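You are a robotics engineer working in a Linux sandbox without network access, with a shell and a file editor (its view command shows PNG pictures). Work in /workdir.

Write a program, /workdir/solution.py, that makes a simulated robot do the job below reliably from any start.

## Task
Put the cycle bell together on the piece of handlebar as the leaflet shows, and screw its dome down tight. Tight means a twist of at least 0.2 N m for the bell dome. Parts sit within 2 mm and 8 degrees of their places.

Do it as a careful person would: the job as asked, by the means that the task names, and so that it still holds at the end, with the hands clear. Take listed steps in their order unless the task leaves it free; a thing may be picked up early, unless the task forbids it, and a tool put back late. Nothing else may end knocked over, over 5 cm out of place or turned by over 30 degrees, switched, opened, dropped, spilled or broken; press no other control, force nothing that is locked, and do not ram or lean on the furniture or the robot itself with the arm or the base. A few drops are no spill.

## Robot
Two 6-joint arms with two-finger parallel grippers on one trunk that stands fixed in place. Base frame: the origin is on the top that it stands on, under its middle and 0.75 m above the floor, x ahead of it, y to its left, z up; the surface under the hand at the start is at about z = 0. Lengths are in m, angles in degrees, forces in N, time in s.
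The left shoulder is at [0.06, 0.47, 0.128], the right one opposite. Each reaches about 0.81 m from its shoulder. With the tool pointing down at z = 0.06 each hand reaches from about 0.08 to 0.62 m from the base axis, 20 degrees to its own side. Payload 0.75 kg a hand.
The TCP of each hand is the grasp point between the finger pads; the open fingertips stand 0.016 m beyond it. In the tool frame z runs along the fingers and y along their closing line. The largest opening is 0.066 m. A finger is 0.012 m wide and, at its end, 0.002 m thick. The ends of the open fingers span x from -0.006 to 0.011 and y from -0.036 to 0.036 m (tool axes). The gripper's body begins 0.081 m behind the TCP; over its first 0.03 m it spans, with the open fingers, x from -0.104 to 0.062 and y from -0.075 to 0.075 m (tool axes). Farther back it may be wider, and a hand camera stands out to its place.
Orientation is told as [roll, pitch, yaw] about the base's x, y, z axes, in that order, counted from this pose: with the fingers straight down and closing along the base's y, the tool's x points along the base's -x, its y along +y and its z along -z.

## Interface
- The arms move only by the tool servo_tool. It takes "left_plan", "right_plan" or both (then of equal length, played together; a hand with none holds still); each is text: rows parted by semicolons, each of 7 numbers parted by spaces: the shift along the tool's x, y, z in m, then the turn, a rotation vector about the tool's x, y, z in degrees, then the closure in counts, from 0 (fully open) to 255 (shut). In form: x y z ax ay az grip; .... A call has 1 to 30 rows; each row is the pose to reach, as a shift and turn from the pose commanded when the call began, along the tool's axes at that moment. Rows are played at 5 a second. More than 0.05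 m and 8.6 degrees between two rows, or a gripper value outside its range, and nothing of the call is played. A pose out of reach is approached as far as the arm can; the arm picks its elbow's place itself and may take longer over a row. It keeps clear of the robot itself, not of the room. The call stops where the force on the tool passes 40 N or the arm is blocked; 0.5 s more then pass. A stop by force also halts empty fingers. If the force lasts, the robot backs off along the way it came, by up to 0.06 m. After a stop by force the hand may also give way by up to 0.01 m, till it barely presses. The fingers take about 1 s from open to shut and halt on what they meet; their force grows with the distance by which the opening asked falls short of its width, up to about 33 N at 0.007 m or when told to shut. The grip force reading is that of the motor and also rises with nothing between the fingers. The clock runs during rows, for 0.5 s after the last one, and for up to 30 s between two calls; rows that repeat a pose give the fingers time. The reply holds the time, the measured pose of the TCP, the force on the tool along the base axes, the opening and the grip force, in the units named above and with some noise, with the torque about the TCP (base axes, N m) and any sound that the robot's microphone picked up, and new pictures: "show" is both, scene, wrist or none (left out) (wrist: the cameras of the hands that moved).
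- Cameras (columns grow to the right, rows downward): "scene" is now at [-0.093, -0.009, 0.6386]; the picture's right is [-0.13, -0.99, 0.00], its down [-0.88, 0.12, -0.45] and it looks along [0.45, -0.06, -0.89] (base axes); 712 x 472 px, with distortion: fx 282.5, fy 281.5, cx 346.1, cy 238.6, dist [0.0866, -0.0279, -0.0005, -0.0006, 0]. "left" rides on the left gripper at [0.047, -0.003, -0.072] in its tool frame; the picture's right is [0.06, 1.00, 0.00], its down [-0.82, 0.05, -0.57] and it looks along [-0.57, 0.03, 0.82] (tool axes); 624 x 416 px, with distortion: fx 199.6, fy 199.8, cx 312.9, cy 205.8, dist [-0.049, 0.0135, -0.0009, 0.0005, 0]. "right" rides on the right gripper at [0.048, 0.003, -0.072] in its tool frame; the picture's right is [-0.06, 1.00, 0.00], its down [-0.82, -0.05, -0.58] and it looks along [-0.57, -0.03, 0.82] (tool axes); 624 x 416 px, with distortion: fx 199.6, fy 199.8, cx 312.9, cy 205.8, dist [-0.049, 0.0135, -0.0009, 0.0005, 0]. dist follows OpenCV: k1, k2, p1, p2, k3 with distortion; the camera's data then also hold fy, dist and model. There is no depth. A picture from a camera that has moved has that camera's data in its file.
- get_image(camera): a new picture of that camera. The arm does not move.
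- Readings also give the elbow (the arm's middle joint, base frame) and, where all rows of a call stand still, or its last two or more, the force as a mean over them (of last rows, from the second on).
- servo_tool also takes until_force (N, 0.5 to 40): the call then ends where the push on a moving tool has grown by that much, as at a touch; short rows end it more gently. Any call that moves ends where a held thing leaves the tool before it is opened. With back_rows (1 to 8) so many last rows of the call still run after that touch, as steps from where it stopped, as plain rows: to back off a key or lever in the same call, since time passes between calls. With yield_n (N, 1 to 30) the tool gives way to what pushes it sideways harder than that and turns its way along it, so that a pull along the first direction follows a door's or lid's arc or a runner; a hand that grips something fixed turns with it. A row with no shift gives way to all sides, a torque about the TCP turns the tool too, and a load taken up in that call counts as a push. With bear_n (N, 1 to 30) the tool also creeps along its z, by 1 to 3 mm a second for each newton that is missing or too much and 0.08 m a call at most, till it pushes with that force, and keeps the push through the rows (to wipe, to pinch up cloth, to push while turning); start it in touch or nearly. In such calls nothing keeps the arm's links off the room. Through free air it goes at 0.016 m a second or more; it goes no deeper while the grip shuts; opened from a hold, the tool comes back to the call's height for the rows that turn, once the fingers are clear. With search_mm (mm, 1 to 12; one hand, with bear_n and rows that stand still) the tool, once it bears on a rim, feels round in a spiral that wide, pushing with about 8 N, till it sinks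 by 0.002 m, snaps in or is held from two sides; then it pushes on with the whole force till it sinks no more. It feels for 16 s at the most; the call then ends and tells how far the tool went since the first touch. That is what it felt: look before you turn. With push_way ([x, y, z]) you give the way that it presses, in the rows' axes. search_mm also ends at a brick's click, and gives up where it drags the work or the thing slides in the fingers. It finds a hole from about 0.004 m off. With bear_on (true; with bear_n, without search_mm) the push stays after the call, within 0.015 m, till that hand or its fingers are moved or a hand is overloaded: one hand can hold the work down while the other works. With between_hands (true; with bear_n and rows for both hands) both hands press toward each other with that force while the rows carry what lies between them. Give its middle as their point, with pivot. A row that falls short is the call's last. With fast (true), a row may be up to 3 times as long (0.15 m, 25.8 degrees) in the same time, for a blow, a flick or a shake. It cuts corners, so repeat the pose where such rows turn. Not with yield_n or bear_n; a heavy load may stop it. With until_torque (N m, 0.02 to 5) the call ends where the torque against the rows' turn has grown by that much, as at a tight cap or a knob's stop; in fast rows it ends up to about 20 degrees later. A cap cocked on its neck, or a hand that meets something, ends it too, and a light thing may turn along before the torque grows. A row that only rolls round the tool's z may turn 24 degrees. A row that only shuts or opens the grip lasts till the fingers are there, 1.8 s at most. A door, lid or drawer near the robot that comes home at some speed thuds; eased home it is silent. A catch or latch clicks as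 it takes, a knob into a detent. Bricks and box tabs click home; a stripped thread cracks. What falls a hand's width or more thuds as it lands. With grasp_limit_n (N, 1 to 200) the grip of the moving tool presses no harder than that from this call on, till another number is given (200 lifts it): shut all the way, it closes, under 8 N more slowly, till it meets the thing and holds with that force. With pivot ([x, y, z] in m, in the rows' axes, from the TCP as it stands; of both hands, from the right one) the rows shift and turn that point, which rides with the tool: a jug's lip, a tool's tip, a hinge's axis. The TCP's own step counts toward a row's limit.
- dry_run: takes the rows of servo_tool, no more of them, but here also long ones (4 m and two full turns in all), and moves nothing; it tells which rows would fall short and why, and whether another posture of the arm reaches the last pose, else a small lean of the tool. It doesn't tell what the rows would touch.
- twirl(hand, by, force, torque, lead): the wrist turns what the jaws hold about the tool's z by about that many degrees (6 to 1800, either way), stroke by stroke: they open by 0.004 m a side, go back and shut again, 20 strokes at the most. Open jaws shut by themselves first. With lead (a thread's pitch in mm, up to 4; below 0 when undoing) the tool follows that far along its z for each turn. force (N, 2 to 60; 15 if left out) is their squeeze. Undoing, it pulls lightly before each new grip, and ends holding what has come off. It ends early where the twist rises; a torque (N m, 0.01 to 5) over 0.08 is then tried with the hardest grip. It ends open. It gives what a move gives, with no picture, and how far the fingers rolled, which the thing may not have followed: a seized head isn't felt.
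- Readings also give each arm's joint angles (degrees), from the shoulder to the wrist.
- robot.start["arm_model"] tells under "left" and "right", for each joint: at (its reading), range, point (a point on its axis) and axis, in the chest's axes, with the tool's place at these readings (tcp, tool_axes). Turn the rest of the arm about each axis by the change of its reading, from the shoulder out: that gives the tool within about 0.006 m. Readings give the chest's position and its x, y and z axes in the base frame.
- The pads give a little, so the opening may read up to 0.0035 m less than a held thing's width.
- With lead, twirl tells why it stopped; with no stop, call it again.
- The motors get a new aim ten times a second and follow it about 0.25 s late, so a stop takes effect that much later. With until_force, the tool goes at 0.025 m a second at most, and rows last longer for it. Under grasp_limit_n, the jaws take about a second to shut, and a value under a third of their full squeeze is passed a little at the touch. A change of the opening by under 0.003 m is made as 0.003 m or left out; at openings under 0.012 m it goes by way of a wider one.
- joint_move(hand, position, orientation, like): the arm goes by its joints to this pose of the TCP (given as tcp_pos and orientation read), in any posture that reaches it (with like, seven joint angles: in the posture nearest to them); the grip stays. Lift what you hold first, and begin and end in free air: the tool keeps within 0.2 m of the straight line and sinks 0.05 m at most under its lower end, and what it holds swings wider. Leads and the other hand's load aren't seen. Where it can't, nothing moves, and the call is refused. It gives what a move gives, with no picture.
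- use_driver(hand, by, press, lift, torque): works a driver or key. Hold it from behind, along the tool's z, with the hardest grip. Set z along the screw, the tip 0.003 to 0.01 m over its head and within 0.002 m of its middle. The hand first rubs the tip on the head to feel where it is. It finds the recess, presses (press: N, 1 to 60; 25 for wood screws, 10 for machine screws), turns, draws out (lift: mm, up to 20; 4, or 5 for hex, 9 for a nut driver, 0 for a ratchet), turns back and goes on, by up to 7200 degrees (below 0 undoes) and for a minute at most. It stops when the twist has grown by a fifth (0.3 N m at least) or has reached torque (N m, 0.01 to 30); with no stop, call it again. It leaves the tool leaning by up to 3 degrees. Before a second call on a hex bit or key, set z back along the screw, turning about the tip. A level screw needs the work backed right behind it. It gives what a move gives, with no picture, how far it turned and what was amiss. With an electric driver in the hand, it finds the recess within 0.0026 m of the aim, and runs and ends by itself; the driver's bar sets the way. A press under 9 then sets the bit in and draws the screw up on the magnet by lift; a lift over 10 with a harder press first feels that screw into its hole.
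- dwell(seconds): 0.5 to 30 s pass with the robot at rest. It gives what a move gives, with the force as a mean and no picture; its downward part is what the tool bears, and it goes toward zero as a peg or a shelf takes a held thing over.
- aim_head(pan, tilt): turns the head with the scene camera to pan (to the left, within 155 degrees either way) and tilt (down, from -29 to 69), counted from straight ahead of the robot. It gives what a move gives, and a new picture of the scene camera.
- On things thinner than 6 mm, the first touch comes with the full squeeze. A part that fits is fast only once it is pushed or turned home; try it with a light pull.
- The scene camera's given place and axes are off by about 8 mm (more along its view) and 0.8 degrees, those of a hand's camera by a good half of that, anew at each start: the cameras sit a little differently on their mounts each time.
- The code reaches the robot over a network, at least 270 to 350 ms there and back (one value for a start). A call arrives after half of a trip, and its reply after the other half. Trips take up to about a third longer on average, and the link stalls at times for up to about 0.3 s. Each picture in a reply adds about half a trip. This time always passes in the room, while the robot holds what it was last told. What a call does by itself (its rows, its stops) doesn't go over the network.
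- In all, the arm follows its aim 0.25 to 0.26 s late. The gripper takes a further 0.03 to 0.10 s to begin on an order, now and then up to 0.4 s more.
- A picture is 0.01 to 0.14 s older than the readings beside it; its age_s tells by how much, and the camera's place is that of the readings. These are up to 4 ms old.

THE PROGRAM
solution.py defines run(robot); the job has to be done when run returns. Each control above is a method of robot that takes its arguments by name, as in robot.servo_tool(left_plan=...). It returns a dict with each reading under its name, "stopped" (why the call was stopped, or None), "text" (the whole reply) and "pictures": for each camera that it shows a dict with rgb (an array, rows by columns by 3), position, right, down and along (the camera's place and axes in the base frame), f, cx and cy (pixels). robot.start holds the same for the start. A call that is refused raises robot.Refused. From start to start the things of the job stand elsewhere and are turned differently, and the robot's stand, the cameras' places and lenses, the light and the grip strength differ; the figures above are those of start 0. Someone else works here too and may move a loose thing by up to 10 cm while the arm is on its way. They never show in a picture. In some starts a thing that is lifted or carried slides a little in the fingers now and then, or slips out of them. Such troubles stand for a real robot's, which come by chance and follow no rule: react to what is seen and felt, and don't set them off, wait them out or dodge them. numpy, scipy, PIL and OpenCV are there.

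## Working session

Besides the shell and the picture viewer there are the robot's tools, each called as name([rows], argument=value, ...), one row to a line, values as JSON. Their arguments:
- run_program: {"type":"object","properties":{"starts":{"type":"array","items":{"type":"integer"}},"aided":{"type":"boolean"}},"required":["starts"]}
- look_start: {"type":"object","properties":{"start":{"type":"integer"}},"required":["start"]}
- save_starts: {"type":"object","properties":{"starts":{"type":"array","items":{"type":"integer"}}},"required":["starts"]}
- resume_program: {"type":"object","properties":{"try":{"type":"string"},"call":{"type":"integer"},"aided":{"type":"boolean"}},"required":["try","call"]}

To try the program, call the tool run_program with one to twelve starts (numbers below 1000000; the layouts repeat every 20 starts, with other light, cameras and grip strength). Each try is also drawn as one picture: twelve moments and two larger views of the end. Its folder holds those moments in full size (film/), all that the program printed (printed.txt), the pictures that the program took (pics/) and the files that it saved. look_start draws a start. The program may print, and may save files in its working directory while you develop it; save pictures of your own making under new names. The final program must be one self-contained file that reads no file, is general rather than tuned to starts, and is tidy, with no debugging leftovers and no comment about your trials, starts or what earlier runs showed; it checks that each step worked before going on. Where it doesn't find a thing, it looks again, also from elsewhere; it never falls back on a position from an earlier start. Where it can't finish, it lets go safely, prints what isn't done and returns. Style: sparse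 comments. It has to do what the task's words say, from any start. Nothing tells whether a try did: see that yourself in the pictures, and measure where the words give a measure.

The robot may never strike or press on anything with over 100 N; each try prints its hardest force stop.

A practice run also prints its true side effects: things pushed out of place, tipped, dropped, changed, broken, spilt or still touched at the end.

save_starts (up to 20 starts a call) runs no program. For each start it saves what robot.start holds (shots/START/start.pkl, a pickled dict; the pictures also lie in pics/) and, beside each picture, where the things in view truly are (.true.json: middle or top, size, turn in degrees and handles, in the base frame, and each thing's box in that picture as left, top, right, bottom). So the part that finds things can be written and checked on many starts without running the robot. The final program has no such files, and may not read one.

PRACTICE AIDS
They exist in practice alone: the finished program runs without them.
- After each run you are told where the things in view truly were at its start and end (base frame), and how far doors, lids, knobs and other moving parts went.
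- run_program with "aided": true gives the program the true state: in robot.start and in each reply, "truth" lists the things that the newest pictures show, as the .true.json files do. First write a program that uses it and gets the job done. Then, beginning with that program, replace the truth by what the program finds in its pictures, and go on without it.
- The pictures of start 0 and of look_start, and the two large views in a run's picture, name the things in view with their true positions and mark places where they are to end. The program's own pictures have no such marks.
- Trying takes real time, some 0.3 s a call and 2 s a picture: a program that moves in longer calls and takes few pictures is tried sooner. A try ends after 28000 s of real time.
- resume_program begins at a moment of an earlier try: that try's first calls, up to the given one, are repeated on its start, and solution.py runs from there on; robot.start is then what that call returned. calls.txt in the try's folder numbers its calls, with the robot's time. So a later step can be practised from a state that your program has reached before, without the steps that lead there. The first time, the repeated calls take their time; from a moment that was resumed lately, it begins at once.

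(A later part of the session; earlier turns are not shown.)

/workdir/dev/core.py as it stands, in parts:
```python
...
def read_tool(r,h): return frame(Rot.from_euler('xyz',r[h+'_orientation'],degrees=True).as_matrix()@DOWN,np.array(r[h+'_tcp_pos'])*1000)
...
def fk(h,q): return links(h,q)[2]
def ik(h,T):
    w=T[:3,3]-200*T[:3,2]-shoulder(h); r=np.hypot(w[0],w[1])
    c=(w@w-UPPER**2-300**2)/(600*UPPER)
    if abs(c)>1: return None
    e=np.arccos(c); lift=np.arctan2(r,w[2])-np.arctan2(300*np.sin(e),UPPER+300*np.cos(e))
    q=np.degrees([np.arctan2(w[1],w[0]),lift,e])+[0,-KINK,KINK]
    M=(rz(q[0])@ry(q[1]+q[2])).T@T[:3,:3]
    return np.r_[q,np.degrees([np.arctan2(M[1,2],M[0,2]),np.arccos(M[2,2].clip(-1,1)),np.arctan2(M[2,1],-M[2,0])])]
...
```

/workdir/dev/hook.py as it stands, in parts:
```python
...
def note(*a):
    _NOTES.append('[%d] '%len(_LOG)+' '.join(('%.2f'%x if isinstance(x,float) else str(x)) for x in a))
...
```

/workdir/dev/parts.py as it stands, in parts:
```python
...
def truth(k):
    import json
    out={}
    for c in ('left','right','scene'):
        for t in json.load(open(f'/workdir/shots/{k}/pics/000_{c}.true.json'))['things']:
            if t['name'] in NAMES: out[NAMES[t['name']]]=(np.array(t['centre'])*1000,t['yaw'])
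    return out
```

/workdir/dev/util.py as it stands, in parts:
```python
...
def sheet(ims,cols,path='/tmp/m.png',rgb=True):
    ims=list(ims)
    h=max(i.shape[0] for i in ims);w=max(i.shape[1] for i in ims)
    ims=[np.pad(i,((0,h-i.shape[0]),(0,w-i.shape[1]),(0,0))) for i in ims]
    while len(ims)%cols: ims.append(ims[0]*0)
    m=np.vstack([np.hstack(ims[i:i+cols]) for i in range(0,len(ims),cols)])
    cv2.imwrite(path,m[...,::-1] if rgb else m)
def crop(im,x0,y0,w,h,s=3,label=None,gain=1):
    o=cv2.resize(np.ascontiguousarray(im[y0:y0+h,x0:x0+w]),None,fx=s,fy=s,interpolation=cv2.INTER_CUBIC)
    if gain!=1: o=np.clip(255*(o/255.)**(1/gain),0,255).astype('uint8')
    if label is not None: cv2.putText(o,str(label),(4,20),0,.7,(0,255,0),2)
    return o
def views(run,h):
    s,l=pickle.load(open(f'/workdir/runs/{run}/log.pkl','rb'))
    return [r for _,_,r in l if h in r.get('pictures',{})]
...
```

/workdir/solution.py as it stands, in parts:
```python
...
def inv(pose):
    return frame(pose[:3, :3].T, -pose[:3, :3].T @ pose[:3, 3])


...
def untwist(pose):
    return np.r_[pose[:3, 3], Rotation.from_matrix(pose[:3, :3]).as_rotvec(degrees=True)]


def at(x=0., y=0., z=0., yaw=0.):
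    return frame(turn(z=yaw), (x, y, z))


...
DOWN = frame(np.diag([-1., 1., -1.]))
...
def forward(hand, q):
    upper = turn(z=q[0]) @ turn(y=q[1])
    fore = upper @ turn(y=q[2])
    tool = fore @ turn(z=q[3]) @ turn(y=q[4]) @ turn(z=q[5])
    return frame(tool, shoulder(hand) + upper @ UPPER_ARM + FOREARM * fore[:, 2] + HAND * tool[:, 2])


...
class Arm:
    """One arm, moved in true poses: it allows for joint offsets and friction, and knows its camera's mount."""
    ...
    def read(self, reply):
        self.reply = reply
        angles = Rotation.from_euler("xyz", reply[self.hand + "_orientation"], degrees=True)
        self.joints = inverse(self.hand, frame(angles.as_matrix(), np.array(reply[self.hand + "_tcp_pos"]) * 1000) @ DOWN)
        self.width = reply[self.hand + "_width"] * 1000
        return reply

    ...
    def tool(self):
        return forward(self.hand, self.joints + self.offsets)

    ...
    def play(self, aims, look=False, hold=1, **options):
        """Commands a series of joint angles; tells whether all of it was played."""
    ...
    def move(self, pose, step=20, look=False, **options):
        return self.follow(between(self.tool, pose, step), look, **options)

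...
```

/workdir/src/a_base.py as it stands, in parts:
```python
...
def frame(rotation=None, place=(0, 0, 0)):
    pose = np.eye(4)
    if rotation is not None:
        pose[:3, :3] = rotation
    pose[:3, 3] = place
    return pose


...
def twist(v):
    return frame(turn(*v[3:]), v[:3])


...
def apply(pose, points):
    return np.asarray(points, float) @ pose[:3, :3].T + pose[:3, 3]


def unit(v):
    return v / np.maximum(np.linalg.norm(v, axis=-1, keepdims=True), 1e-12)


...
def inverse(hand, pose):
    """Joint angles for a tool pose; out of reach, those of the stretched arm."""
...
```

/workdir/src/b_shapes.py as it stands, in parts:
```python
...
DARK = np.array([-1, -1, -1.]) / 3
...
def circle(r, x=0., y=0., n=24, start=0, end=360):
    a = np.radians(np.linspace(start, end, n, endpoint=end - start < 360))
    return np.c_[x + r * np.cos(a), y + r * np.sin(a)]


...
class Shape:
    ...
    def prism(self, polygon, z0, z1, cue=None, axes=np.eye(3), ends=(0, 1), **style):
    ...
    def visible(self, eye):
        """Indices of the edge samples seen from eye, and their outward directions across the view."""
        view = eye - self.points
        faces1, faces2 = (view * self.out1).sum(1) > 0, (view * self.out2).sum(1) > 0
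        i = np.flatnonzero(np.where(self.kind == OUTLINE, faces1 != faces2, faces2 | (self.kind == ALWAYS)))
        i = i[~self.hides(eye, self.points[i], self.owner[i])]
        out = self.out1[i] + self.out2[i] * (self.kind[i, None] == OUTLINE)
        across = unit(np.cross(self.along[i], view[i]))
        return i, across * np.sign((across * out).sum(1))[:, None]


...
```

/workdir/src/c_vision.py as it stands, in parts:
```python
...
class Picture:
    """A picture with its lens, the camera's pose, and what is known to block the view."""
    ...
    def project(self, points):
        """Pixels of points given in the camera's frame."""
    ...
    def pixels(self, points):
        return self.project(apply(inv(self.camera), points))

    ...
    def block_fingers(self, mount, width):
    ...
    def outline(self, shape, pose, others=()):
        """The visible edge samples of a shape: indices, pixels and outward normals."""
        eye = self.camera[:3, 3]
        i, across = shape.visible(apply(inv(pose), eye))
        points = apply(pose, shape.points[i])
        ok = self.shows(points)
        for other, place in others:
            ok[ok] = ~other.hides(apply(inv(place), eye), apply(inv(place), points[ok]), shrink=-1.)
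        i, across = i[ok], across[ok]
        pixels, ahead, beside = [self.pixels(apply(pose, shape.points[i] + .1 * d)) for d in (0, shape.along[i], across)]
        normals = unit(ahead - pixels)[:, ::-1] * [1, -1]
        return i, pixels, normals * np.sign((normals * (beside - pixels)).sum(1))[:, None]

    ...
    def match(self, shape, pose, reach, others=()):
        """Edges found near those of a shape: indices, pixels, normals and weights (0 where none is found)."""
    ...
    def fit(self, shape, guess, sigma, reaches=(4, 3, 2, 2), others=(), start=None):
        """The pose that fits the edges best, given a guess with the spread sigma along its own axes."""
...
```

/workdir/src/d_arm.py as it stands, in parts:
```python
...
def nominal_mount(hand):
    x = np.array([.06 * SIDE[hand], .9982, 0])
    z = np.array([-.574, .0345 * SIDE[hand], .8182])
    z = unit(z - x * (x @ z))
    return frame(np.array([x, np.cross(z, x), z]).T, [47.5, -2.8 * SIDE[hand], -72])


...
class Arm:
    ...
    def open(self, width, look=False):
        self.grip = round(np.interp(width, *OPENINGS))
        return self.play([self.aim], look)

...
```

```bash
cd /workdir; head -44 runs/007_start8/notes.txt; head -23 runs/007_start0/notes.txt;  head -9 runs/007_start18/notes.txt; python3 - <<'E'
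import re,numpy as np
np.set_printoptions(precision=2,suppress=True,linewidth=200)
for s in (8,0,18):
    L=[np.array(re.findall(r'\[([^\]]*)\]',l)[1].split(),float) for l in open(f'/workdir/runs/007_start{s}/notes.txt') if 'want' in l]
    L=np.array(L).reshape(-1,7,3); print(s); print(np.c_[L.mean(0),L.std(0)])
E
```

```text
[4] [ 2.44  2.01 -1.15 -0.18  0.53  0.24]
[5] sight [-3.32  4.8   1.92 -0.34  2.65  2.38] 0.83 319.66
[5]    [-0.    0.4  -0.31  2.34 -1.28 -0.03] [387.07  35.94   0.     0.     0.     2.47]
[6] sight [-0.59  0.62  0.04 -0.02  0.27  0.07] 0.83 346.49
[6]    [ 0.    0.67 -0.79  2.46 -1.14  0.54] [388.08  35.54   0.     0.     0.     1.93]
[7] sight [ 0.02 -0.07 -0.02  0.06  0.03 -0.11] 0.84 325.47
[7]    [ 0.    0.61 -0.67  2.45 -1.21  0.57] [387.99  35.56   0.     0.     0.     1.86]
[8] sight [-0.05  0.24 -0.05  0.05 -0.02  0.07] 0.84 303.26
[8]    [ 0.    0.67 -0.79  2.44 -1.17  0.63] [388.08  35.4    0.     0.     0.     1.82]
[10] 0 0 [ 1.75 -0.82 -0.02] [ 0.09 -0.3   0.29] want [ 0.03  0.04  3.4  -0.15 -3.25  0.27] cmd [ 0.03  0.04  4.05 -0.1  -3.7   0.27] got [ 0.19  0.3   2.92 -0.32 -3.3   0.71]
[11] 0 0 [ 0.26  0.97 -3.84] [ 0.1   0.47 -0.21] want [-0.16 -0.26  0.48  0.18  0.05 -0.44] cmd [-0.36 -1.8   0.48  0.25  0.32 -0.67] got [-0.1   0.05  0.65  0.22  0.05 -0.59]
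[12] 0 0 [-0.55  0.76 -3.77] [ 0.2   0.57 -0.12] want [-0.06 -0.31 -0.17 -0.04  0.    0.15] cmd [-0.01 -0.   -0.75 -0.17  0.01  0.49] got [-0.06  0.05 -0.1  -0.07  0.18  0.03]
[13] 0 0 [ 0.36 -0.45 -2.71] [-0.01  0.07 -0.  ] want [-0.01 -0.36 -0.07  0.02 -0.18  0.12] cmd [-0.01  0.   -0.04  0.06 -0.28  0.04] got [-0.02 -0.11 -0.    0.05 -0.42  0.11]
[14] 0 -3 [-0.93  0.14 -3.65] [0.19 0.29 0.42] want [ 0.01 -0.28  0.56 -0.03 -0.36  0.01] cmd [ 0.04 -0.18  1.28 -0.08 -0.45  0.01] got [-0.03 -0.13  0.99 -0.12 -0.59  0.39]
[15] 0 -6 [-0.64  0.74 -0.24] [0.1  0.48 0.11] want [ 0.04 -0.17  0.18  0.09 -0.35 -0.38] cmd [ 0.17 -0.11  0.35  0.17 -0.45 -0.41] got [ 0.01  0.07 -0.2   0.15  0.28 -0.3 ]
[16] 0 -10 [ 0.37 -0.95  0.58] [ 0.09 -0.13 -0.04] want [ 0.03 -0.25  1.17 -0.05 -1.41 -0.08] cmd [ 0.07 -0.01  1.04 -0.18 -1.32 -0.05] got [ 0.05 -0.03  0.66 -0.18 -1.21 -0.1 ]
[19] 1 0 [ 0.76 -1.42  2.31] [ 0.42  0.17 -0.15] want [ 0.03 -0.08  1.95 -0.02 -2.47 -0.14] cmd [ 0.15 -0.08  1.95 -0.06 -3.01 -0.14] got [-0.03 -0.08  1.52  0.07 -2.48 -0.34]
[20] 1 0 [-0.03 -0.11 -0.14] [ 0.02  0.07 -0.14] want [ 0.05  0.01  0.43 -0.09  0.01  0.21] cmd [ 0.17  0.13  0.3  -0.17  0.09  0.4 ] got [ 0.06 -0.03  0.52 -0.14 -0.1   0.08]
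[21] 1 0 [-0.03  0.71  0.13] [-0.18  0.07 -0.14] want [-0.01  0.04 -0.09  0.05  0.11  0.13] cmd [-0.04  0.77 -0.7   0.18  0.37  0.05] got [ 0.09 -0.02 -0.01 -0.11  0.21  0.09]
[22] 1 0 [ 0.96 -0.71  1.5 ] [0.32 0.06 0.05] want [-0.1   0.06 -0.08  0.16 -0.09  0.04] cmd [-0.26  0.67 -0.    0.11 -0.45  0.02] got [-0.1   0.07 -0.39  0.28 -0.1   0.08]
[23] 1 -3 [ 0.77 -1.12  3.11] [0.42 0.16 0.07] want [ 0.    0.01  0.84 -0.12 -0.55 -0.04] cmd [ 0.02  0.05  1.18 -0.32 -0.55 -0.25] got [-0.03 -0.07  0.38 -0.03 -0.46 -0.01]
[24] 1 -6 [-0.74 -1.22  0.13] [0.02 0.37 0.02] want [ 0.04  0.11  0.97 -0.09 -0.64 -0.03] cmd [ 0.17  0.24  0.84 -0.04 -0.6  -0.08] got [ 0.01  0.06  1.04 -0.39 -0.87 -0.03]
[25] 1 -10 [ 0.17 -0.02  1.57] [ 0.12  0.08 -0.17] want [ 0.03  0.11  0.59  0.3  -0.48 -0.  ] cmd [ 0.08  0.06  0.62  0.25 -0.58 -0.  ] got [ 0.04 -0.02  0.53  0.3  -0.43 -0.16]
[27] 2 0 [-0.04 -1.46  1.7 ] [ 0.35 -0.16  0.08] want [-0.11  0.    3.09 -0.07 -3.33  0.02] cmd [-0.43  0.    3.74 -0.19 -3.78  0.02] got [-0.2  -0.05  2.86 -0.09 -3.43  0.01]
[28] 2 0 [-0.34  0.57 -1.09] [-0.06  0.34  0.1 ] want [0.09 0.05 0.23 0.02 0.1  0.01] cmd [ 0.36 -0.02  0.23  0.06  0.55  0.01] got [ 0.2   0.07  0.41 -0.26  0.12  0.21]
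[29] 2 0 [-0.23  0.35 -1.23] [-0.05  0.04  0.11] want [-0.11 -0.02 -0.18  0.28 -0.01 -0.2 ] cmd [-0.36 -0.4  -0.76  0.23 -0.08 -0.41] got [-0.1  -0.08  0.17  0.27 -0.23 -0.09]
[30] 2 0 [-0.24  0.25 -1.24] [-0.05  0.04  0.1 ] want [-0.01  0.06 -0.34  0.01  0.22 -0.11] cmd [-0.01  0.28 -0.21  0.01  0.13 -0.03] got [-0.01  0.02 -0.04 -0.    0.02 -0.01]
[31] 2 -3 [ 0.47 -0.85 -1.82] [ 0.24 -0.06  0.13] want [-0.    0.03  0.27  0.01 -0.38 -0.1 ] cmd [-0.    0.05  1.05  0.01 -0.92 -0.02] got [ 0.01  0.07  0.56 -0.05 -0.94  0.03]
[32] 2 -6 [ 0.27 -0.65  0.78] [ 0.15 -0.06  0.13] want [-0.01 -0.03  0.27  0.06 -0.   -0.14] cmd [-0.01 -0.62  0.39  0.02 -0.   -0.06] got [-0.02  0.01  0.06  0.04  0.02 -0.02]
[33] 2 -10 [ 0.37 -0.65  1.98] [ 0.26 -0.06 -0.14] want [ 0.01 -0.01  0.94  0.01 -0.77 -0.12] cmd [ 0.07 -0.2   0.81  0.01 -0.97 -0.04] got [ 0.03 -0.07  0.67 -0.05 -0.69 -0.25]
[35] 3 0 [ 1.2  -1.08  2.56] [-0.16 -0.26  0.4 ] want [-0.09 -0.26  3.44  0.08 -3.65  0.45] cmd [-0.42 -2.04  4.09  0.03 -4.1   0.45] got [-0.07 -0.07  2.61  0.11 -3.31  0.88]
[36] 3 0 [-0.29 -0.5  -4.17] [0.05 0.01 0.05] want [-0.02 -0.19  0.83 -0.03 -0.34 -0.43] cmd [-0.02  0.    0.83 -0.11 -0.34 -0.66] got [-0.06 -0.1   1.46 -0.07 -1.03 -0.42]
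[37] 3 0 [-1.39  0.9  -2.91] [0.25 0.51 0.01] want [ 0.04 -0.09 -0.63  0.04  0.69 -0.  ] cmd [ 0.22 -0.   -1.03  0.07  0.86 -0.  ] got [-0.01  0.03 -0.3   0.02  0.8  -0.05]
[38] 3 0 [ 0.11 -0.8  -0.06] [-0.05 -0.09  0.02] want [ 0.05 -0.13 -0.33  0.02 -0.11  0.04] cmd [ 0.12  0.   -0.2   0.02 -0.52  0.24] got [ 0.01 -0.01 -0.52  0.03 -0.13  0.02]
[39] 3 -3 [-0.28  0.39 -4.75] [-0.05  0.11 -0.02] want [ 0.05 -0.13  0.79 -0.01 -0.56  0.03] cmd [ 0.04 -0.01  1.36 -0.05 -0.58  0.07] got [ 0.01 -0.19  1.81  0.08 -1.44 -0.03]
[40] 3 -6 [-0.39 -0.1   2.53] [ 0.05  0.11 -0.06] want [ 0.03  0.06 -0.44 -0.09  0.3   0.05] cmd [ 0.02  1.37 -0.69 -0.19  0.4   0.08] got [-0.01  0.15 -1.08 -0.09  0.98 -0.05]
[41] 3 -10 [ 0.12 -0.8   1.03] [ 0.04 -0.19 -0.01] want [ 0.04 -0.07  1.38 -0.   -1.43  0.1 ] cmd [ 0.01 -1.27  1.78 -0.   -1.61  0.02] got [ 0.04 -0.02  1.09 -0.12 -1.34  0.1 ]
[43] 4 0 [ 0.35 -1.43 -3.  ] [-0.08  0.04 -0.05] want [ 0.06 -0.7   3.89 -0.04 -3.48 -0.16] cmd [ 0.29 -2.5   4.54 -0.12 -3.93 -0.16] got [ 0.01 -0.16  3.45 -0.08 -3.51 -0.25]
[44] 4 0 [-0.43  1.36 -3.01] [-0.48 -0.06 -0.03] want [ 0.04 -0.54  0.44  0.05  0.03  0.09] cmd [ 0.07 -0.33  0.44  0.11  0.23  0.45] got [ 0.07 -0.49  0.91  0.08 -0.01  0.1 ]
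[45] 4 0 [-0.14  1.16 -0.39] [-0.28 -0.06 -0.05] want [-0.03 -0.06 -0.47 -0.03  0.04 -0.01] cmd [-0.16 -0.04 -0.93 -0.11  0.16 -0.03] got [ 0.01 -0.08 -0.36  0.01  0.24 -0.01]
[46] 4 0 [ 0.47 -0.94  0.35] [0.41 0.13 0.15] want [-0.04  0.02 -0.11 -0.04 -0.19  0.  ] cmd [-0.11  0.49 -0.07 -0.07 -0.36  0.  ] got [-0.02 -0.13  0.1  -0.16 -0.67  0.17]
[47] 4 -3 [-0.02  0.04  0.16] [ 0.01 -0.17  0.17] want [-0.02  0.09  0.48  0.11 -0.15 -0.17] cmd [-0.03  1.25  1.26  0.23 -0.34 -0.37] got [-0.08  0.06  0.49  0.28 -0.14 -0.04]
[48] 4 -6 [0.08 0.04 0.66] [ 0.02 -0.16 -0.1 ] want [ 0.06 -0.03  0.65 -0.17 -0.62 -0.12] cmd [ 0.26 -0.65  0.66 -0.25 -0.62 -0.04] got [ 0.01 -0.03  0.54 -0.01 -0.52 -0.27]
[49] 4 -10 [-0.3   0.25 -3.39] [-0.17  0.04 -0.14] want [ 0.05 -0.04  0.97 -0.16 -0.91  0.15] cmd [ 0.06 -0.67  0.92 -0.11 -0.87  0.4 ] got [ 0.06  0.01  1.52 -0.21 -1.34  0.01]
[4] [ 1.21 -0.67 -7.11 -0.   -0.1  -0.21]
[5] sight [  7.41 -18.99   2.37  -1.6   -3.2    0.23] 0.23 321.72
[5]    [-0.    0.1   0.21  3.25  0.36 -0.03] [365.59 -70.4    0.     0.     0.     0.11]
[6] sight [ 0.1   9.15  6.75 -6.47 -0.14  1.16] 0.18 323.28
[6]    [-0.    0.68  0.23  4.58 -2.22 -2.33] [367.28 -47.14   0.     0.     0.     2.32]
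[7] sight [ -1.42 -16.34   2.12  -4.79   3.23  -0.79] 0.15 332.47
[7]    [-0.    1.17 -0.3   5.46 -4.55  0.02] [372.08 -42.34   0.     0.     0.    -0.48]
[8] sight [-0.12  0.99 -1.31 -0.06  0.18  0.28] 0.19 316.66
[8]    [-0.    1.13 -0.29  5.51 -4.69  0.27] [372.29 -41.14   0.     0.     0.    -0.63]
[10] 0 0 [0.84 0.98 1.56] [-0.46  0.31  0.19] want [-0.03  0.19  2.45 -0.15 -2.83  0.01] cmd [-0.18  2.01  3.1  -0.2  -3.28  0.01] got [-0.03  0.    2.48 -0.19 -3.21  0.21]
[11] 0 0 [-0.18  1.07  1.16] [-0.25  0.3   0.21] want [-0.    0.19 -0.03  0.04  0.39 -0.2 ] cmd [-0.01 -0.   -0.23  0.16  0.68 -0.4 ] got [0.05 0.02 0.04 0.13 0.1  0.05]
[12] 0 0 [-0.17  0.17  0.88] [-0.11  0.11 -0.29] want [-0.05  0.17 -0.07 -0.09  0.29 -0.25] cmd [-0.14  0.   -0.39 -0.13  0.2  -0.17] got [-0.03  0.03  0.01 -0.07  0.2  -0.53]
[13] 0 0 [-0.96 -1.53  1.37] [ 0.21 -0.2  -0.1 ] want [-0.02  0.14 -0.08 -0.02  0.09  0.27] cmd [-0.03  0.   -0.04 -0.01  0.05  0.56] got [-0.02 -0.09  0.05 -0.04  0.47  0.17]
[14] 0 -3 [-0.28 -0.67  1.34] [0.03 0.   0.15] want [ 0.    0.3   0.32  0.03 -0.9   0.1 ] cmd [ 0.02  0.07  1.1   0.11 -0.97  0.06] got [-0.02  0.11  0.38  0.05 -0.76  0.22]
[15] 0 -6 [ 0.61 -0.09  3.38] [-0.29  0.11 -0.04] want [ 0.03  0.26  0.38 -0.02 -0.66 -0.12] cmd [ 0.13  0.19  0.41 -0.04 -0.61 -0.4 ] got [ 0.   -0.    0.19 -0.12 -0.5  -0.17]
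[16] 0 -10 [-0.53 -0.56  2.34] [-0.09  0.2   0.07] want [ 0.02  0.37  0.77  0.1  -0.85  0.05] cmd [ 0.07  0.11  0.69  0.2  -0.78  0.29] got [-0.01 -0.04  1.03  0.2  -0.89  0.09]
[19] 1 0 [0.86 1.34 2.49] [ 0.07 -0.57 -0.16] want [-0.13  0.11  2.23  0.19 -2.8  -0.28] cmd [-0.44  1.87  2.88  0.22 -3.25 -0.28] got [-0.14 -0.04  2.01  0.23 -3.   -0.46]
[20] 1 0 [ 0.36 -0.08  0.7 ] [-0.04 -0.16  0.03] want [ 0.01  0.15  0.21 -0.03  0.21  0.17] cmd [ 0.04  0.    0.13 -0.13  0.57  0.5 ] got [-0.06  0.05  0.26  0.04  0.12  0.14]
[21] 1 0 [ 0.16 -1.09  0.31] [-0.04  0.14  0.01] want [ 0.06  0.11 -0.05 -0.07  0.09  0.04] cmd [ 0.27 -0.   -0.43 -0.13  0.05  0.03] got [-0.02  0.03  0.03 -0.05  0.24 -0.04]
[22] 1 0 [ 0.33 -0.4   0.32] [ 0.14 -0.04  0.12] want [ 0.09  0.08 -0.07 -0.01 -0.15  0.08] cmd [ 0.05  0.   -0.24 -0.01 -0.45  0.  ] got [ 0.09 -0.02  0.04 -0.15 -0.23  0.2 ]
[23] 1 -3 [0.13 1.19 2.18] [-0.12 -0.37 -0.22] want [ 0.    0.17  0.34  0.13 -0.45 -0.13] cmd [ 0.    0.07  1.09  0.25 -0.48 -0.4 ] got [-0.01  0.08  0.08  0.32 -0.44 -0.37]
[24] 1 -6 [-0.42  0.22  0.33] [-0.11 -0.18 -0.25] want [ 0.01  0.16  0.71 -0.19 -0.53  0.24] cmd [ 0.01  0.08  0.58 -0.25 -0.53  0.4 ] got [ 0.01  0.01  0.91 -0.04 -0.73 -0.02]
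[25] 1 -10 [-0.23  0.21  3.83] [-0.05 -0.24  0.27] want [ 0.    0.26  0.38 -0.14 -0.48  0.27] cmd [ 0.    0.11  0.46 -0.09 -0.57  0.19] got [ 0.   -0.02  0.13 -0.05 -0.18  0.52]
[4] [ 1.52  3.78  7.73 -0.01 -0.03  0.27]
[5] sight [-0.13  3.48  2.92  0.75 -0.21 -2.59] 0.83 328.18
[5]    [-0.    0.17  0.25 -0.09  0.35  0.  ] [273.88  29.93   0.     0.     0.    -2.6 ]
[6] sight [-0.44  0.13 -0.22  0.08  0.08 -0.07] 0.75 326.73
[6]    [-0.    0.18  0.21 -0.14  0.4  -0.27] [273.9   29.79   0.     0.     0.    -2.37]
[7] sight [-0.63 -0.45 -0.08  0.05  0.29 -0.1 ] 0.77 329.47
[7]    [-0.    0.36 -0.12 -0.23  0.53 -0.65] [274.38  30.07   0.     0.     0.    -2.01]
[8] sight [ 0.23 -0.38  0.07 -0.02 -0.02  0.06] 0.82 309.15
[8]    [ 0.    0.4  -0.18 -0.22  0.55 -0.58] [274.45  30.11   0.     0.     0.    -2.06]
8
[[ 0.77 -1.23  1.12  0.78  0.55  2.13]
 [-0.02  0.51 -1.78  0.39  0.62  2.2 ]
 [-0.27  0.61 -1.11  0.57  0.47  1.57]
 [ 0.22 -0.26 -0.56  0.46  0.61  1.68]
 [ 0.06 -0.35 -0.4   0.57  0.73  2.81]
 [-0.12 -0.19  0.6   0.47  0.5   1.5 ]
 [ 0.07 -0.32  0.31  0.34  0.44  2.02]]
0
[[ 0.66  0.91  2.44  0.57  0.42  2.  ]
 [-0.01 -0.02 -0.46  0.44  0.62  1.29]
 [-0.35 -0.65 -0.43  0.64  0.7   1.18]
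 [-0.36 -0.24 -0.23  0.81  0.87  1.21]
 [ 0.3   0.5   0.41  0.36  0.55  1.17]
 [ 0.18  0.13  1.12  0.72  0.4   1.14]
 [ 0.04  0.01  1.33  0.45  0.5   1.92]]
18
[[-0.18  0.53 -0.49  0.93  0.62  3.02]
 [-0.23 -0.33  0.46  0.8   0.87  1.86]
 [-0.06  0.24  1.36  0.77  0.62  2.78]
 [ 0.02  0.31  0.61  0.59  0.68  2.14]
 [-0.01  0.27  1.27  0.6   0.82  1.45]
 [-0.36 -0.06  0.17  0.58  0.6   2.43]
 [ 0.09 -0.07  0.09  0.57  0.91  2.75]]
```

```bash
cd /workdir; cat > dev/exp2.py <<'E'
def run(robot):
    arm=Arm(robot,'right'); o=Arm(robot,'left'); o.move(at(300,350,250)@DOWN,40)
    d=np.array([1,.5,1,1,-1,1.])
    def series(name,n,rows,step,**opt):
        arm.move(at(300,-120,190)@DOWN,30)
        arm.play([arm.aim+d*1.5+[0,2,0,0,0,0]])
        E=[]
        for k in range(n):
            a=arm.aim.copy(); arm.play([a+d*step*(i+1)/rows for i in range(rows)],hold=0,**opt)
            E.append(np.r_[arm.joints-arm.aim,(arm.tool-forward('right',arm.aim))[:3,3]])
        E=np.array(E); note(name,'mean',E.mean(0),'\n   sd diff',np.diff(E,axis=0).std(0)/1.41,'sd',E.std(0))
    series('1 row .005',10,1,.005)
    series('1 row .02',10,1,.02)
    series('1 row .05',10,1,.05)
    series('1 row .2',10,1,.2)
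    series('10 rows .05',10,10,.05)
    series('10 rows .2',10,10,.2)
    series('3 rows .2',10,3,.2)
    series('1 row .2 until',10,1,.2,until_force=30)
    arm.move(at(300,-120,260)@DOWN,30); arm.move(at(300,-120,230)@DOWN,30)
    for k in range(10):
        T=arm.tool
        r=arm.read(robot.servo_tool(right_plan='0 0 0 0 0 0 0',bear_n=5)); note('bear',(arm.tool-T)[:3,3],untwist(inv(T)@arm.tool)[3:],r['t'],r['right_wrist_force'])
        if arm.tool[2,3]<100: break
    note(r['text'])
E
cat src/[a-d]_*.py dev/exp2.py dev/hook.py > solution.py
```

```text
(no output)
```

run_program(starts=[18], aided=true)

```text
start 18: the program ran to its end; ended at 165 s after 109 calls; force stops 0; side effects: none; picture: runs/008_start18/film.png
truly, at the start (base frame, m): red thumb lever middle [0.346, -0.049, 0.008], turned 93.0 degrees; cream gear wheel middle [0.237, -0.126, 0.005], turned 178.0 degrees; blue gear bridge middle [0.214, -0.076, 0.003], turned -42.0 degrees; bell striker middle [0.166, 0.066, 0.011], turned 144.0 degrees; bell dome middle [0.092, -0.154, 0.015], turned 158.0 degrees; striker rest middle [0.235, -0.18, 0.01], turned -90.0 degrees; bell leaflet middle [0.499, 0.048, 0.133], turned -95.0 degrees
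truly, at the end (base frame, m): red thumb lever middle [0.346, -0.049, 0.008], turned 93.0 degrees; cream gear wheel middle [0.237, -0.126, 0.005], turned 178.0 degrees; blue gear bridge middle [0.214, -0.076, 0.003], turned -42.0 degrees; bell striker middle [0.166, 0.066, 0.011], turned 144.0 degrees; bell dome middle [0.092, -0.154, 0.015], turned 158.0 degrees; striker rest middle [0.235, -0.18, 0.01], turned -90.0 degrees; bell leaflet middle [0.499, 0.048, 0.133], turned -95.0 degrees; scrap tray middle [0.27, 0.57, 0.013], turned -90.0 degrees; cracked seal middle [0.365, 0.64, 0.007], turned -90.0 degrees
calls 109 pics 0 t 165.2 cpu 0
```

```bash
cd /workdir; cat runs/008*/notes.txt
```

```text
[13] 1 row .005 mean [-0.06 -0.5  -0.37 -0.33  0.34 -0.03  1.35 -0.77  5.63] 
   sd diff [0.02 0.04 0.04 0.03 0.05 0.03 0.1  0.11 0.34] sd [0.03 0.08 0.14 0.03 0.15 0.03 0.12 0.11 1.23]
[25] 1 row .02 mean [-0.21 -0.39 -0.32 -0.3   0.23  0.11  2.29 -1.27  4.52] 
   sd diff [0.03 0.03 0.04 0.03 0.04 0.03 0.2  0.14 0.22] sd [0.05 0.05 0.12 0.06 0.08 0.05 0.27 0.15 0.87]
[37] 1 row .05 mean [ 0.02 -0.11 -0.36 -0.47  0.16  0.03  1.7  -0.11  2.65] 
   sd diff [0.03 0.02 0.03 0.09 0.04 0.02 0.43 0.23 0.12] sd [0.03 0.05 0.03 0.11 0.11 0.03 0.54 0.41 0.38]
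[49] 1 row .2 mean [ 0.04 -0.31 -0.51 -0.55  0.3   0.09  1.81 -0.19  4.84] 
   sd diff [0.07 0.09 0.12 0.14 0.13 0.12 0.36 0.27 0.64] sd [0.07 0.13 0.28 0.12 0.22 0.18 0.69 0.53 0.99]
[61] 10 rows .05 mean [ 0.03 -0.27 -0.14 -0.44 -0.    0.12  1.27 -0.43  2.7 ] 
   sd diff [0.04 0.03 0.06 0.12 0.08 0.05 0.31 0.21 0.23] sd [0.07 0.05 0.06 0.12 0.09 0.08 0.5  0.19 0.47]
[73] 10 rows .2 mean [-0.06 -0.29 -0.26 -0.5   0.12  0.01  2.07 -0.75  3.46] 
   sd diff [0.1  0.09 0.1  0.12 0.12 0.12 0.34 0.36 0.54] sd [0.08 0.09 0.09 0.1  0.13 0.15 0.35 0.38 0.48]
[85] 3 rows .2 mean [-0.08 -0.4  -0.13 -0.55  0.12 -0.02  2.07 -1.44  3.56] 
   sd diff [0.09 0.11 0.09 0.14 0.16 0.1  0.34 0.36 0.72] sd [0.12 0.1  0.21 0.1  0.14 0.2  1.08 0.43 1.13]
[97] 1 row .2 until mean [-0.13 -0.39 -0.14 -0.51 -0.07 -0.08  2.61 -0.97  3.59] 
   sd diff [0.08 0.05 0.1  0.13 0.12 0.13 0.3  0.23 0.49] sd [0.08 0.07 0.15 0.12 0.17 0.14 0.45 0.29 0.71]
[100] bear [-0.2 -0.3 -2. ] [-0.1 -0.1 -0. ] 155.60 [3.7, 6.1, 2.5]
[101] bear [ 0.1  0.3 -2.3] [-0. -0. -0.] 156.60 [4.0, 5.9, 2.4]
[102] bear [ 0.1 -0.4 -2.3] [-0.   0.1  0. ] 157.70 [3.4, 6.3, 2.9]
[103] bear [ 0.3  0.5 -1. ] [-0.1 -0.2 -0. ] 158.80 [3.6, 5.2, 2.2]
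[104] bear [-0.3 -0.1 -3. ] [0.  0.1 0. ] 159.80 [2.2, 4.6, 2.0]
[105] bear [ 0.  -0.6 -2.5] [0.1 0.  0. ] 160.90 [3.7, 5.2, 1.5]
[106] bear [ 0.1  0.3 -0.8] [-0.1  0.  -0. ] 162.00 [4.0, 4.8, 2.8]
[107] bear [ 0.1  0.3 -2.1] [-0.1 -0.1 -0. ] 163.10 [4.0, 4.4, 2.2]
[108] bear [-0.1 -0.2 -1.8] [ 0.1 -0.  -0. ] 164.20 [3.5, 4.8, 2.3]
[109] bear [ 0.1  0.2 -1.9] [-0.1  0.   0. ] 165.20 [3.2, 4.4, 2.8]
[109] t: 165.2
left_tcp_pos: [0.2991, 0.3519, 0.2501]
left_orientation: [-1.1, -0.5, 0.1]
left_wrist_force: [-0.3, -0.1, 0.6]
left_wrist_torque: [0.0, 0.0, -0.02]
left_width: 0.066
left_finger_force: 0.0
left_joint angles: [25.7, -18.0, 0.0, 104.6, 0.8, 92.5, 25.8]
left_elbow: [0.028, 0.4862, 0.432]
right_tcp_pos: [0.3, -0.1186, 0.2137]
right_orientation: [0.8, -0.3, 0.2]
right_wrist_force: [3.2, 4.4, 2.8]
right_wrist_torque: [-0.1, 0.06, 0.01]
right_width: 0.066
right_finger_force: 0.0
right_joint angles: [55.6, 12.4, 0.0, 76.6, 0.2, 90.2, 55.3]
right_elbow: [0.1289, -0.3689, 0.408]
right joints allow a turn about the tool's z of: [120.0, -230.0]
chest position: [-0.0, 0.0001, 0.128]
chest axes: [[1.0, 0.0, 0.0], [0.0, 1.0, 0.0], [0.0, 0.0, 1.0]]
head pan, tilt: [-34.3, 63.3]
```

```bash
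cd /workdir; cat > /tmp/a.py <<'E'
import sys; sys.path.insert(0,'/workdir/dev')
from parts import *
P,G=pickle.load(open('/workdir/dev/gba.pkl','rb'))
T=[]
for k,h,ids in ((17,'left',(26,27,28)),(18,'right',(38,39,40))):
    V=views('006_start%d'%k,h); c=truth(k)['dome'][0]
    for i in ids:
        v=V[i]; pic=Picture(v['pictures'][h]); C=fk(h,ik(h,read_tool(v,h))+P['dq',k])@nominal_mount(h)@twist(P['E',k])
        A=inv(C)@frame(None,[c[0],c[1],0]); u=pic.project(apply(A,[0,0,14])).astype(int); x0,y0=u[0]-80,max(0,u[1]-75)
        im=crop(v['pictures'][h]['rgb'],x0,y0,160,150,4,i)
        prof=[(29,z) for z in (0,4,8)]+[(29*np.cos(a),10+19*np.sin(a)) for a in np.linspace(0,1.5,30)]
        Q=np.concatenate([np.c_[circle(r,n=90),np.full(90,z)] for r,z in prof]); uv=pic.project(apply(A,Q))
        for p in cv2.convexHull(uv.astype('float32'))[::3,0]: cv2.circle(im,tuple(((p-[x0,y0]+.5)*4).astype(int).tolist()),1,(0,255,0),-1)
        T.append(im)
sheet(T,3)
E
python3 /tmp/a.py
```

```text
(no output)
```

View /tmp/m.png

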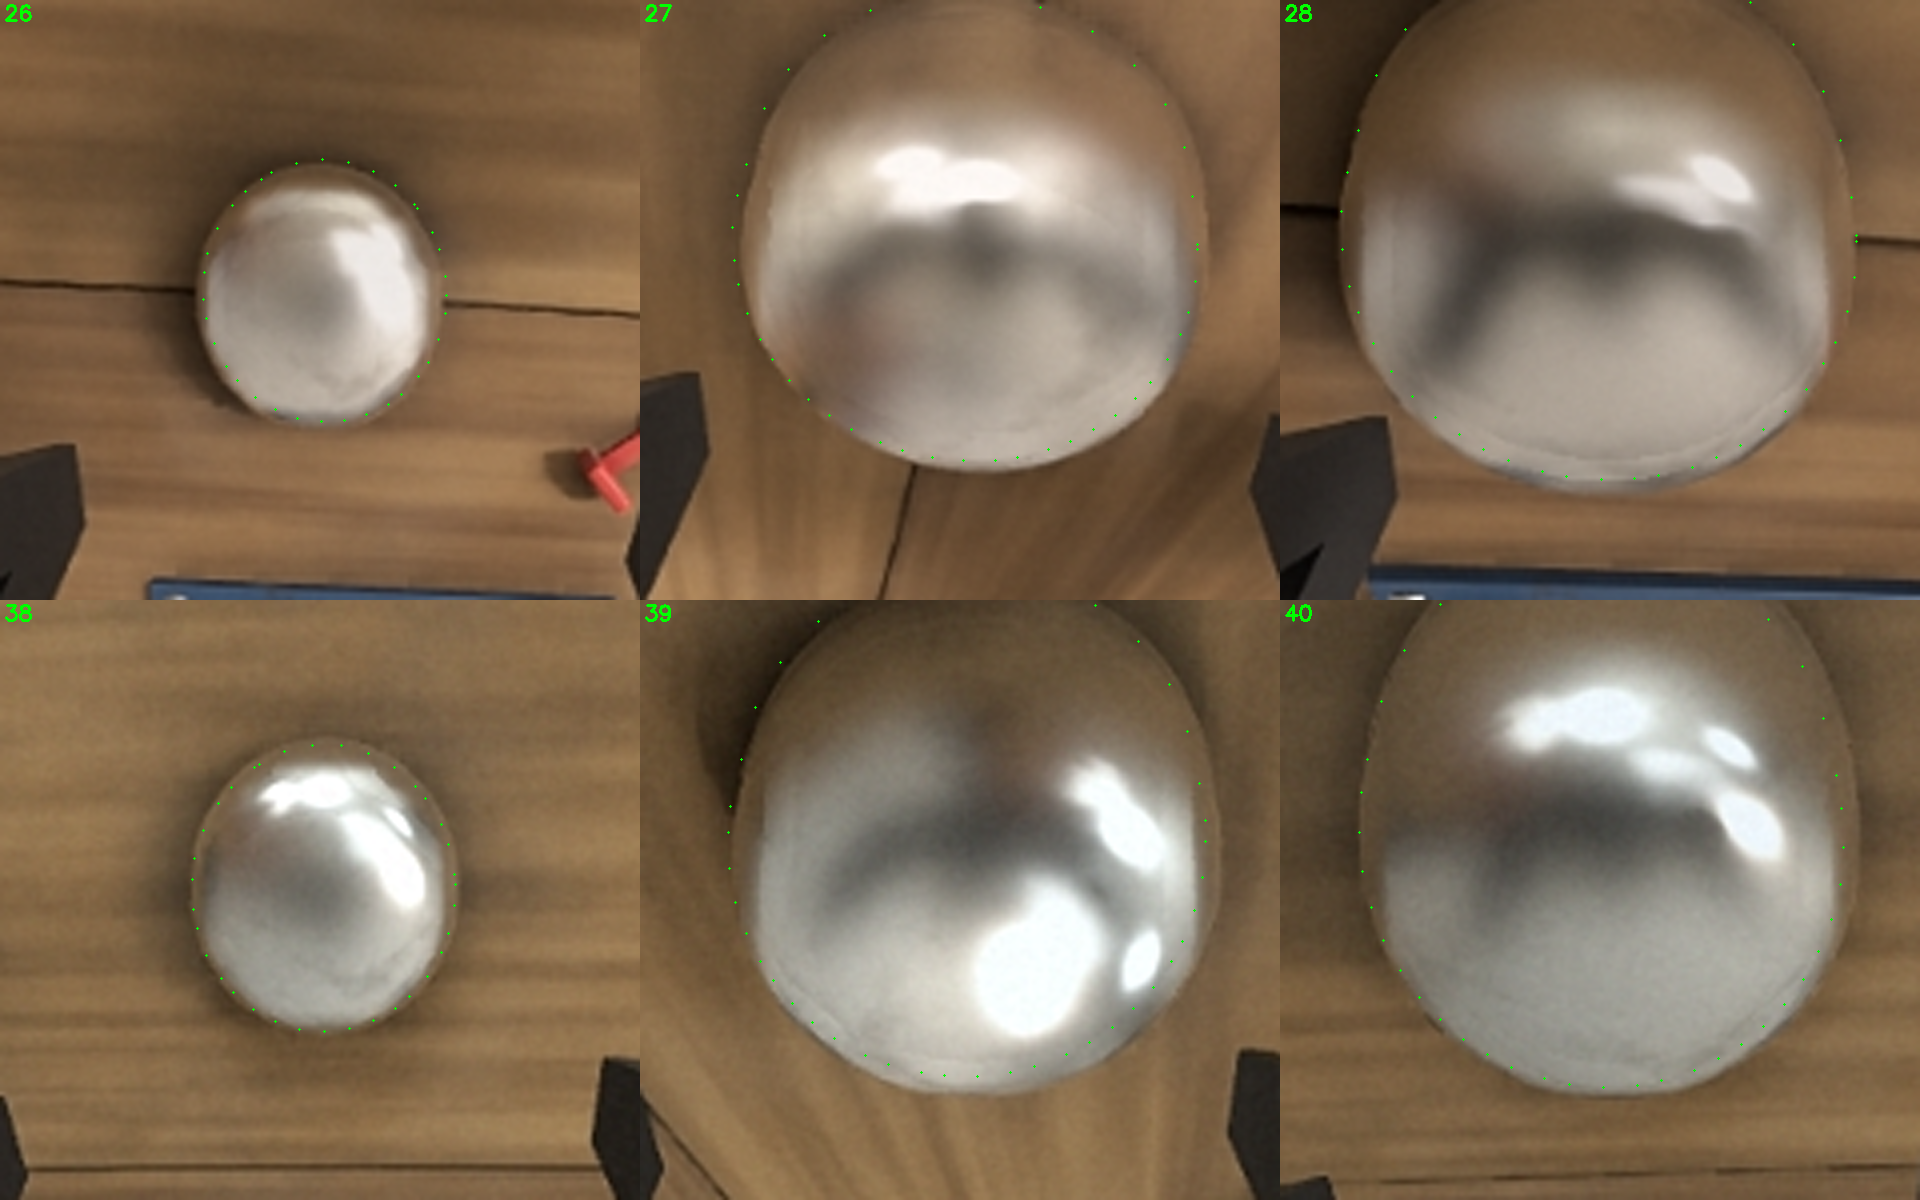

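```bash
cd /workdir; python3 - <<'E'
p='/workdir/src/b_shapes.py'; s=open(p).read()
s=s.replace('''        """Indices of the edge samples seen from eye, and their outward directions across the view."""''','''        """Indices of the edge samples seen from eye, with their directions along and outward across the view."""''')
s=s.replace('''        return i, across * np.sign((across * out).sum(1))[:, None]
''','''        return i, self.along[i], across * np.sign((across * out).sum(1))[:, None]


class Dome(Shape):
    """A smooth convex body of revolution, known by its silhouette alone."""

    def __init__(self, radius=29., skirt=13., height=29., power=2.):
        super().__init__()
        a = np.linspace(0, np.pi / 2, 30)
        profile = [(radius, 0.)] + list(zip(radius * np.cos(a) ** (2 / power), skirt + (height - skirt) * np.sin(a) ** (2 / power)))
        self.points = self.corners = np.concatenate([np.c_[circle(r, n=120), np.full(120, z)] for r, z in profile])
        self.weight, self.signed = np.ones(len(self.points)), np.zeros(len(self.points))
        self.cue = np.tile(-2 * DARK, (len(self.points), 1))
        for r, z0, z1 in ((radius, 0, 19), (24, 19, 25), (15, 25, height)):
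            self.prism(circle(r), z0, z1)

    def visible(self, eye):
        axis = unit(np.array([0, 0, 14]) - eye)
        u = unit(np.cross(axis, [.6, .8, 0]))
        across = circle(1, n=120) @ [u, np.cross(axis, u)]
        view = self.points - eye
        return (across @ (view / (view @ axis)[:, None]).T).argmax(1), np.cross(axis, across), across
''')
open(p,'w').write(s)
p='/workdir/src/c_vision.py'; s=open(p).read()
s=s.replace("i, across = shape.visible(","i, along, across = shape.visible(")
s=s.replace('''        i, across = i[ok], across[ok]
''','''        i = i[ok]
''').replace("(0, shape.along[i], across)","(0, along[ok], across[ok])")
open(p,'w').write(s)
E
cat > dev/dv.py <<'E'
import sys,glob,pickle,json
sys.path.insert(0,'/workdir/dev')
for f in sorted(glob.glob('/workdir/src/*.py')): exec(compile(open(f).read(),f,'exec'),globals())
from util import sheet,crop,views,grid
np.set_printoptions(precision=2,suppress=True,linewidth=220)
def note(*a): print(*[('%.2f'%x if isinstance(x,float) else x) for x in a])
def load(run):
    s,l=pickle.load(open(glob.glob(f'/workdir/runs/{run}/log.pkl')[0],'rb'))
    for _,_,r in l:
        for p in r.get('pictures',{}).values():
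            if p['rgb'].ndim<3: p['rgb']=cv2.imdecode(p['rgb'],1)
    return s,l
def draw(pic,items,centre,w=120,h=100,s=4,label=None,reach=None):
    u=pic.pixels(np.array(centre,float)).astype(int); x0=int(np.clip(u[0]-w//2,0,pic.rgb.shape[1]-w)); y0=int(np.clip(u[1]-h//2,0,pic.rgb.shape[0]-h))
    im=crop(np.clip(pic.rgb,0,255).astype('uint8'),x0,y0,w,h,s,label,1.15)
    for (shape,pose),col in zip(items,((0,255,0),(255,255,0),(0,255,255),(255,0,255))*3):
        for p in pic.outline(shape,pose)[1]: cv2.circle(im,tuple(np.round((p-[x0,y0]+.5)*s*8-4).astype(int).tolist()),5,col,-1,cv2.LINE_AA,3)
        if reach:
            m=pic.match(shape,pose,reach)
            for p in m[1][m[3]>0]: cv2.circle(im,tuple(np.round((p-[x0,y0]+.5)*s*8-4).astype(int).tolist()),5,(255,0,255),-1,cv2.LINE_AA,3)
    return im
def read_tool(r,h): return frame(Rotation.from_euler('xyz',r[h+'_orientation'],degrees=True).as_matrix(),np.array(r[h+'_tcp_pos'])*1000)@DOWN
NAMES={'red thumb lever':'lever','cream gear wheel':'gear','blue gear bridge':'bridge','bell striker':'striker','bell dome':'dome','striker rest':'rest','bell leaflet':'leaflet'}
def truth(k):
    out={}
    for c in ('left','right','scene'):
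        for t in json.load(open(f'/workdir/shots/{k%20}/pics/000_{c}.true.json'))['things']:
            if t['name'] in NAMES: out[NAMES[t['name']]]=(np.array(t['centre'])*1000,t['yaw'])
    return out
E
cat > /tmp/a.py <<'E'
exec(open('/workdir/dev/dv.py').read())
P,G=pickle.load(open('/workdir/dev/gba.pkl','rb'))
O=[]
for k,h,ids in ((17,'left',(26,27,28)),(18,'right',(38,39,40))):
    V=views('006_start%d'%k,h); c=truth(k)['dome'][0]
    for i in ids:
        v=V[i]; pic=Picture(v['pictures'][h]); M=nominal_mount(h)@twist(P['E',k]); pic.camera=forward(h,inverse(h,read_tool(v,h))+P['dq',k])@M; pic.block_fingers(M,65.6)
        O.append((pic,at(c[0],c[1])))
R=[]
for r in (28.5,29,29.5):
  for sk in (8,11,14,17):
    for pw in (2,2.3,2.6):
        D=Dome(r,sk,29,pw); F=[p.fit(D,g,[2,2,.3,.01,.01,.01],(5,4,3,2,2)) for p,g in O]
        R.append((np.mean([f.quality for f in F]),r,sk,pw))
R.sort(reverse=True); print(np.array(R[:10]))
D=Dome(R[0][1],R[0][2],29,R[0][3]); F=[p.fit(D,g,[2,2,.3,.01,.01,.01],(5,4,3,2,2)) for p,g in O]
for f,(p,g) in zip(F,O): print(f.quality,(f.pose-g)[:3,3])
sheet([draw(p,[(D,f.pose)],g[:3,3]+[0,0,14],160,160,4,reach=3) for f,(p,g) in zip(F,O)],3)
E
time python3 /tmp/a.py
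```

```text
[[ 0.76 29.5   8.    2.6 ]
 [ 0.75 29.5  11.    2.3 ]
 [ 0.74 29.   14.    2.  ]
 [ 0.72 29.5   8.    2.3 ]
 [ 0.72 29.   11.    2.6 ]
 [ 0.71 29.5  11.    2.  ]
 [ 0.69 29.   11.    2.3 ]
 [ 0.69 29.    8.    2.6 ]
 [ 0.67 28.5  14.    2.3 ]
 [ 0.66 28.5  14.    2.  ]]
0.7924566011576659 [ 1.35 -1.07 -0.05]
0.7354526815230166 [ 1.44 -0.59 -0.75]
0.6573452798496933 [ 1.37 -0.17 -0.5 ]
0.7785409319688894 [-0.84  0.35 -0.06]
0.7498531131201612 [-1.07  0.87  0.27]
0.8601383429429268 [-0.87  1.    0.08]
real	0m3.606s
user	0m6.567s
sys	0m0.124s
```

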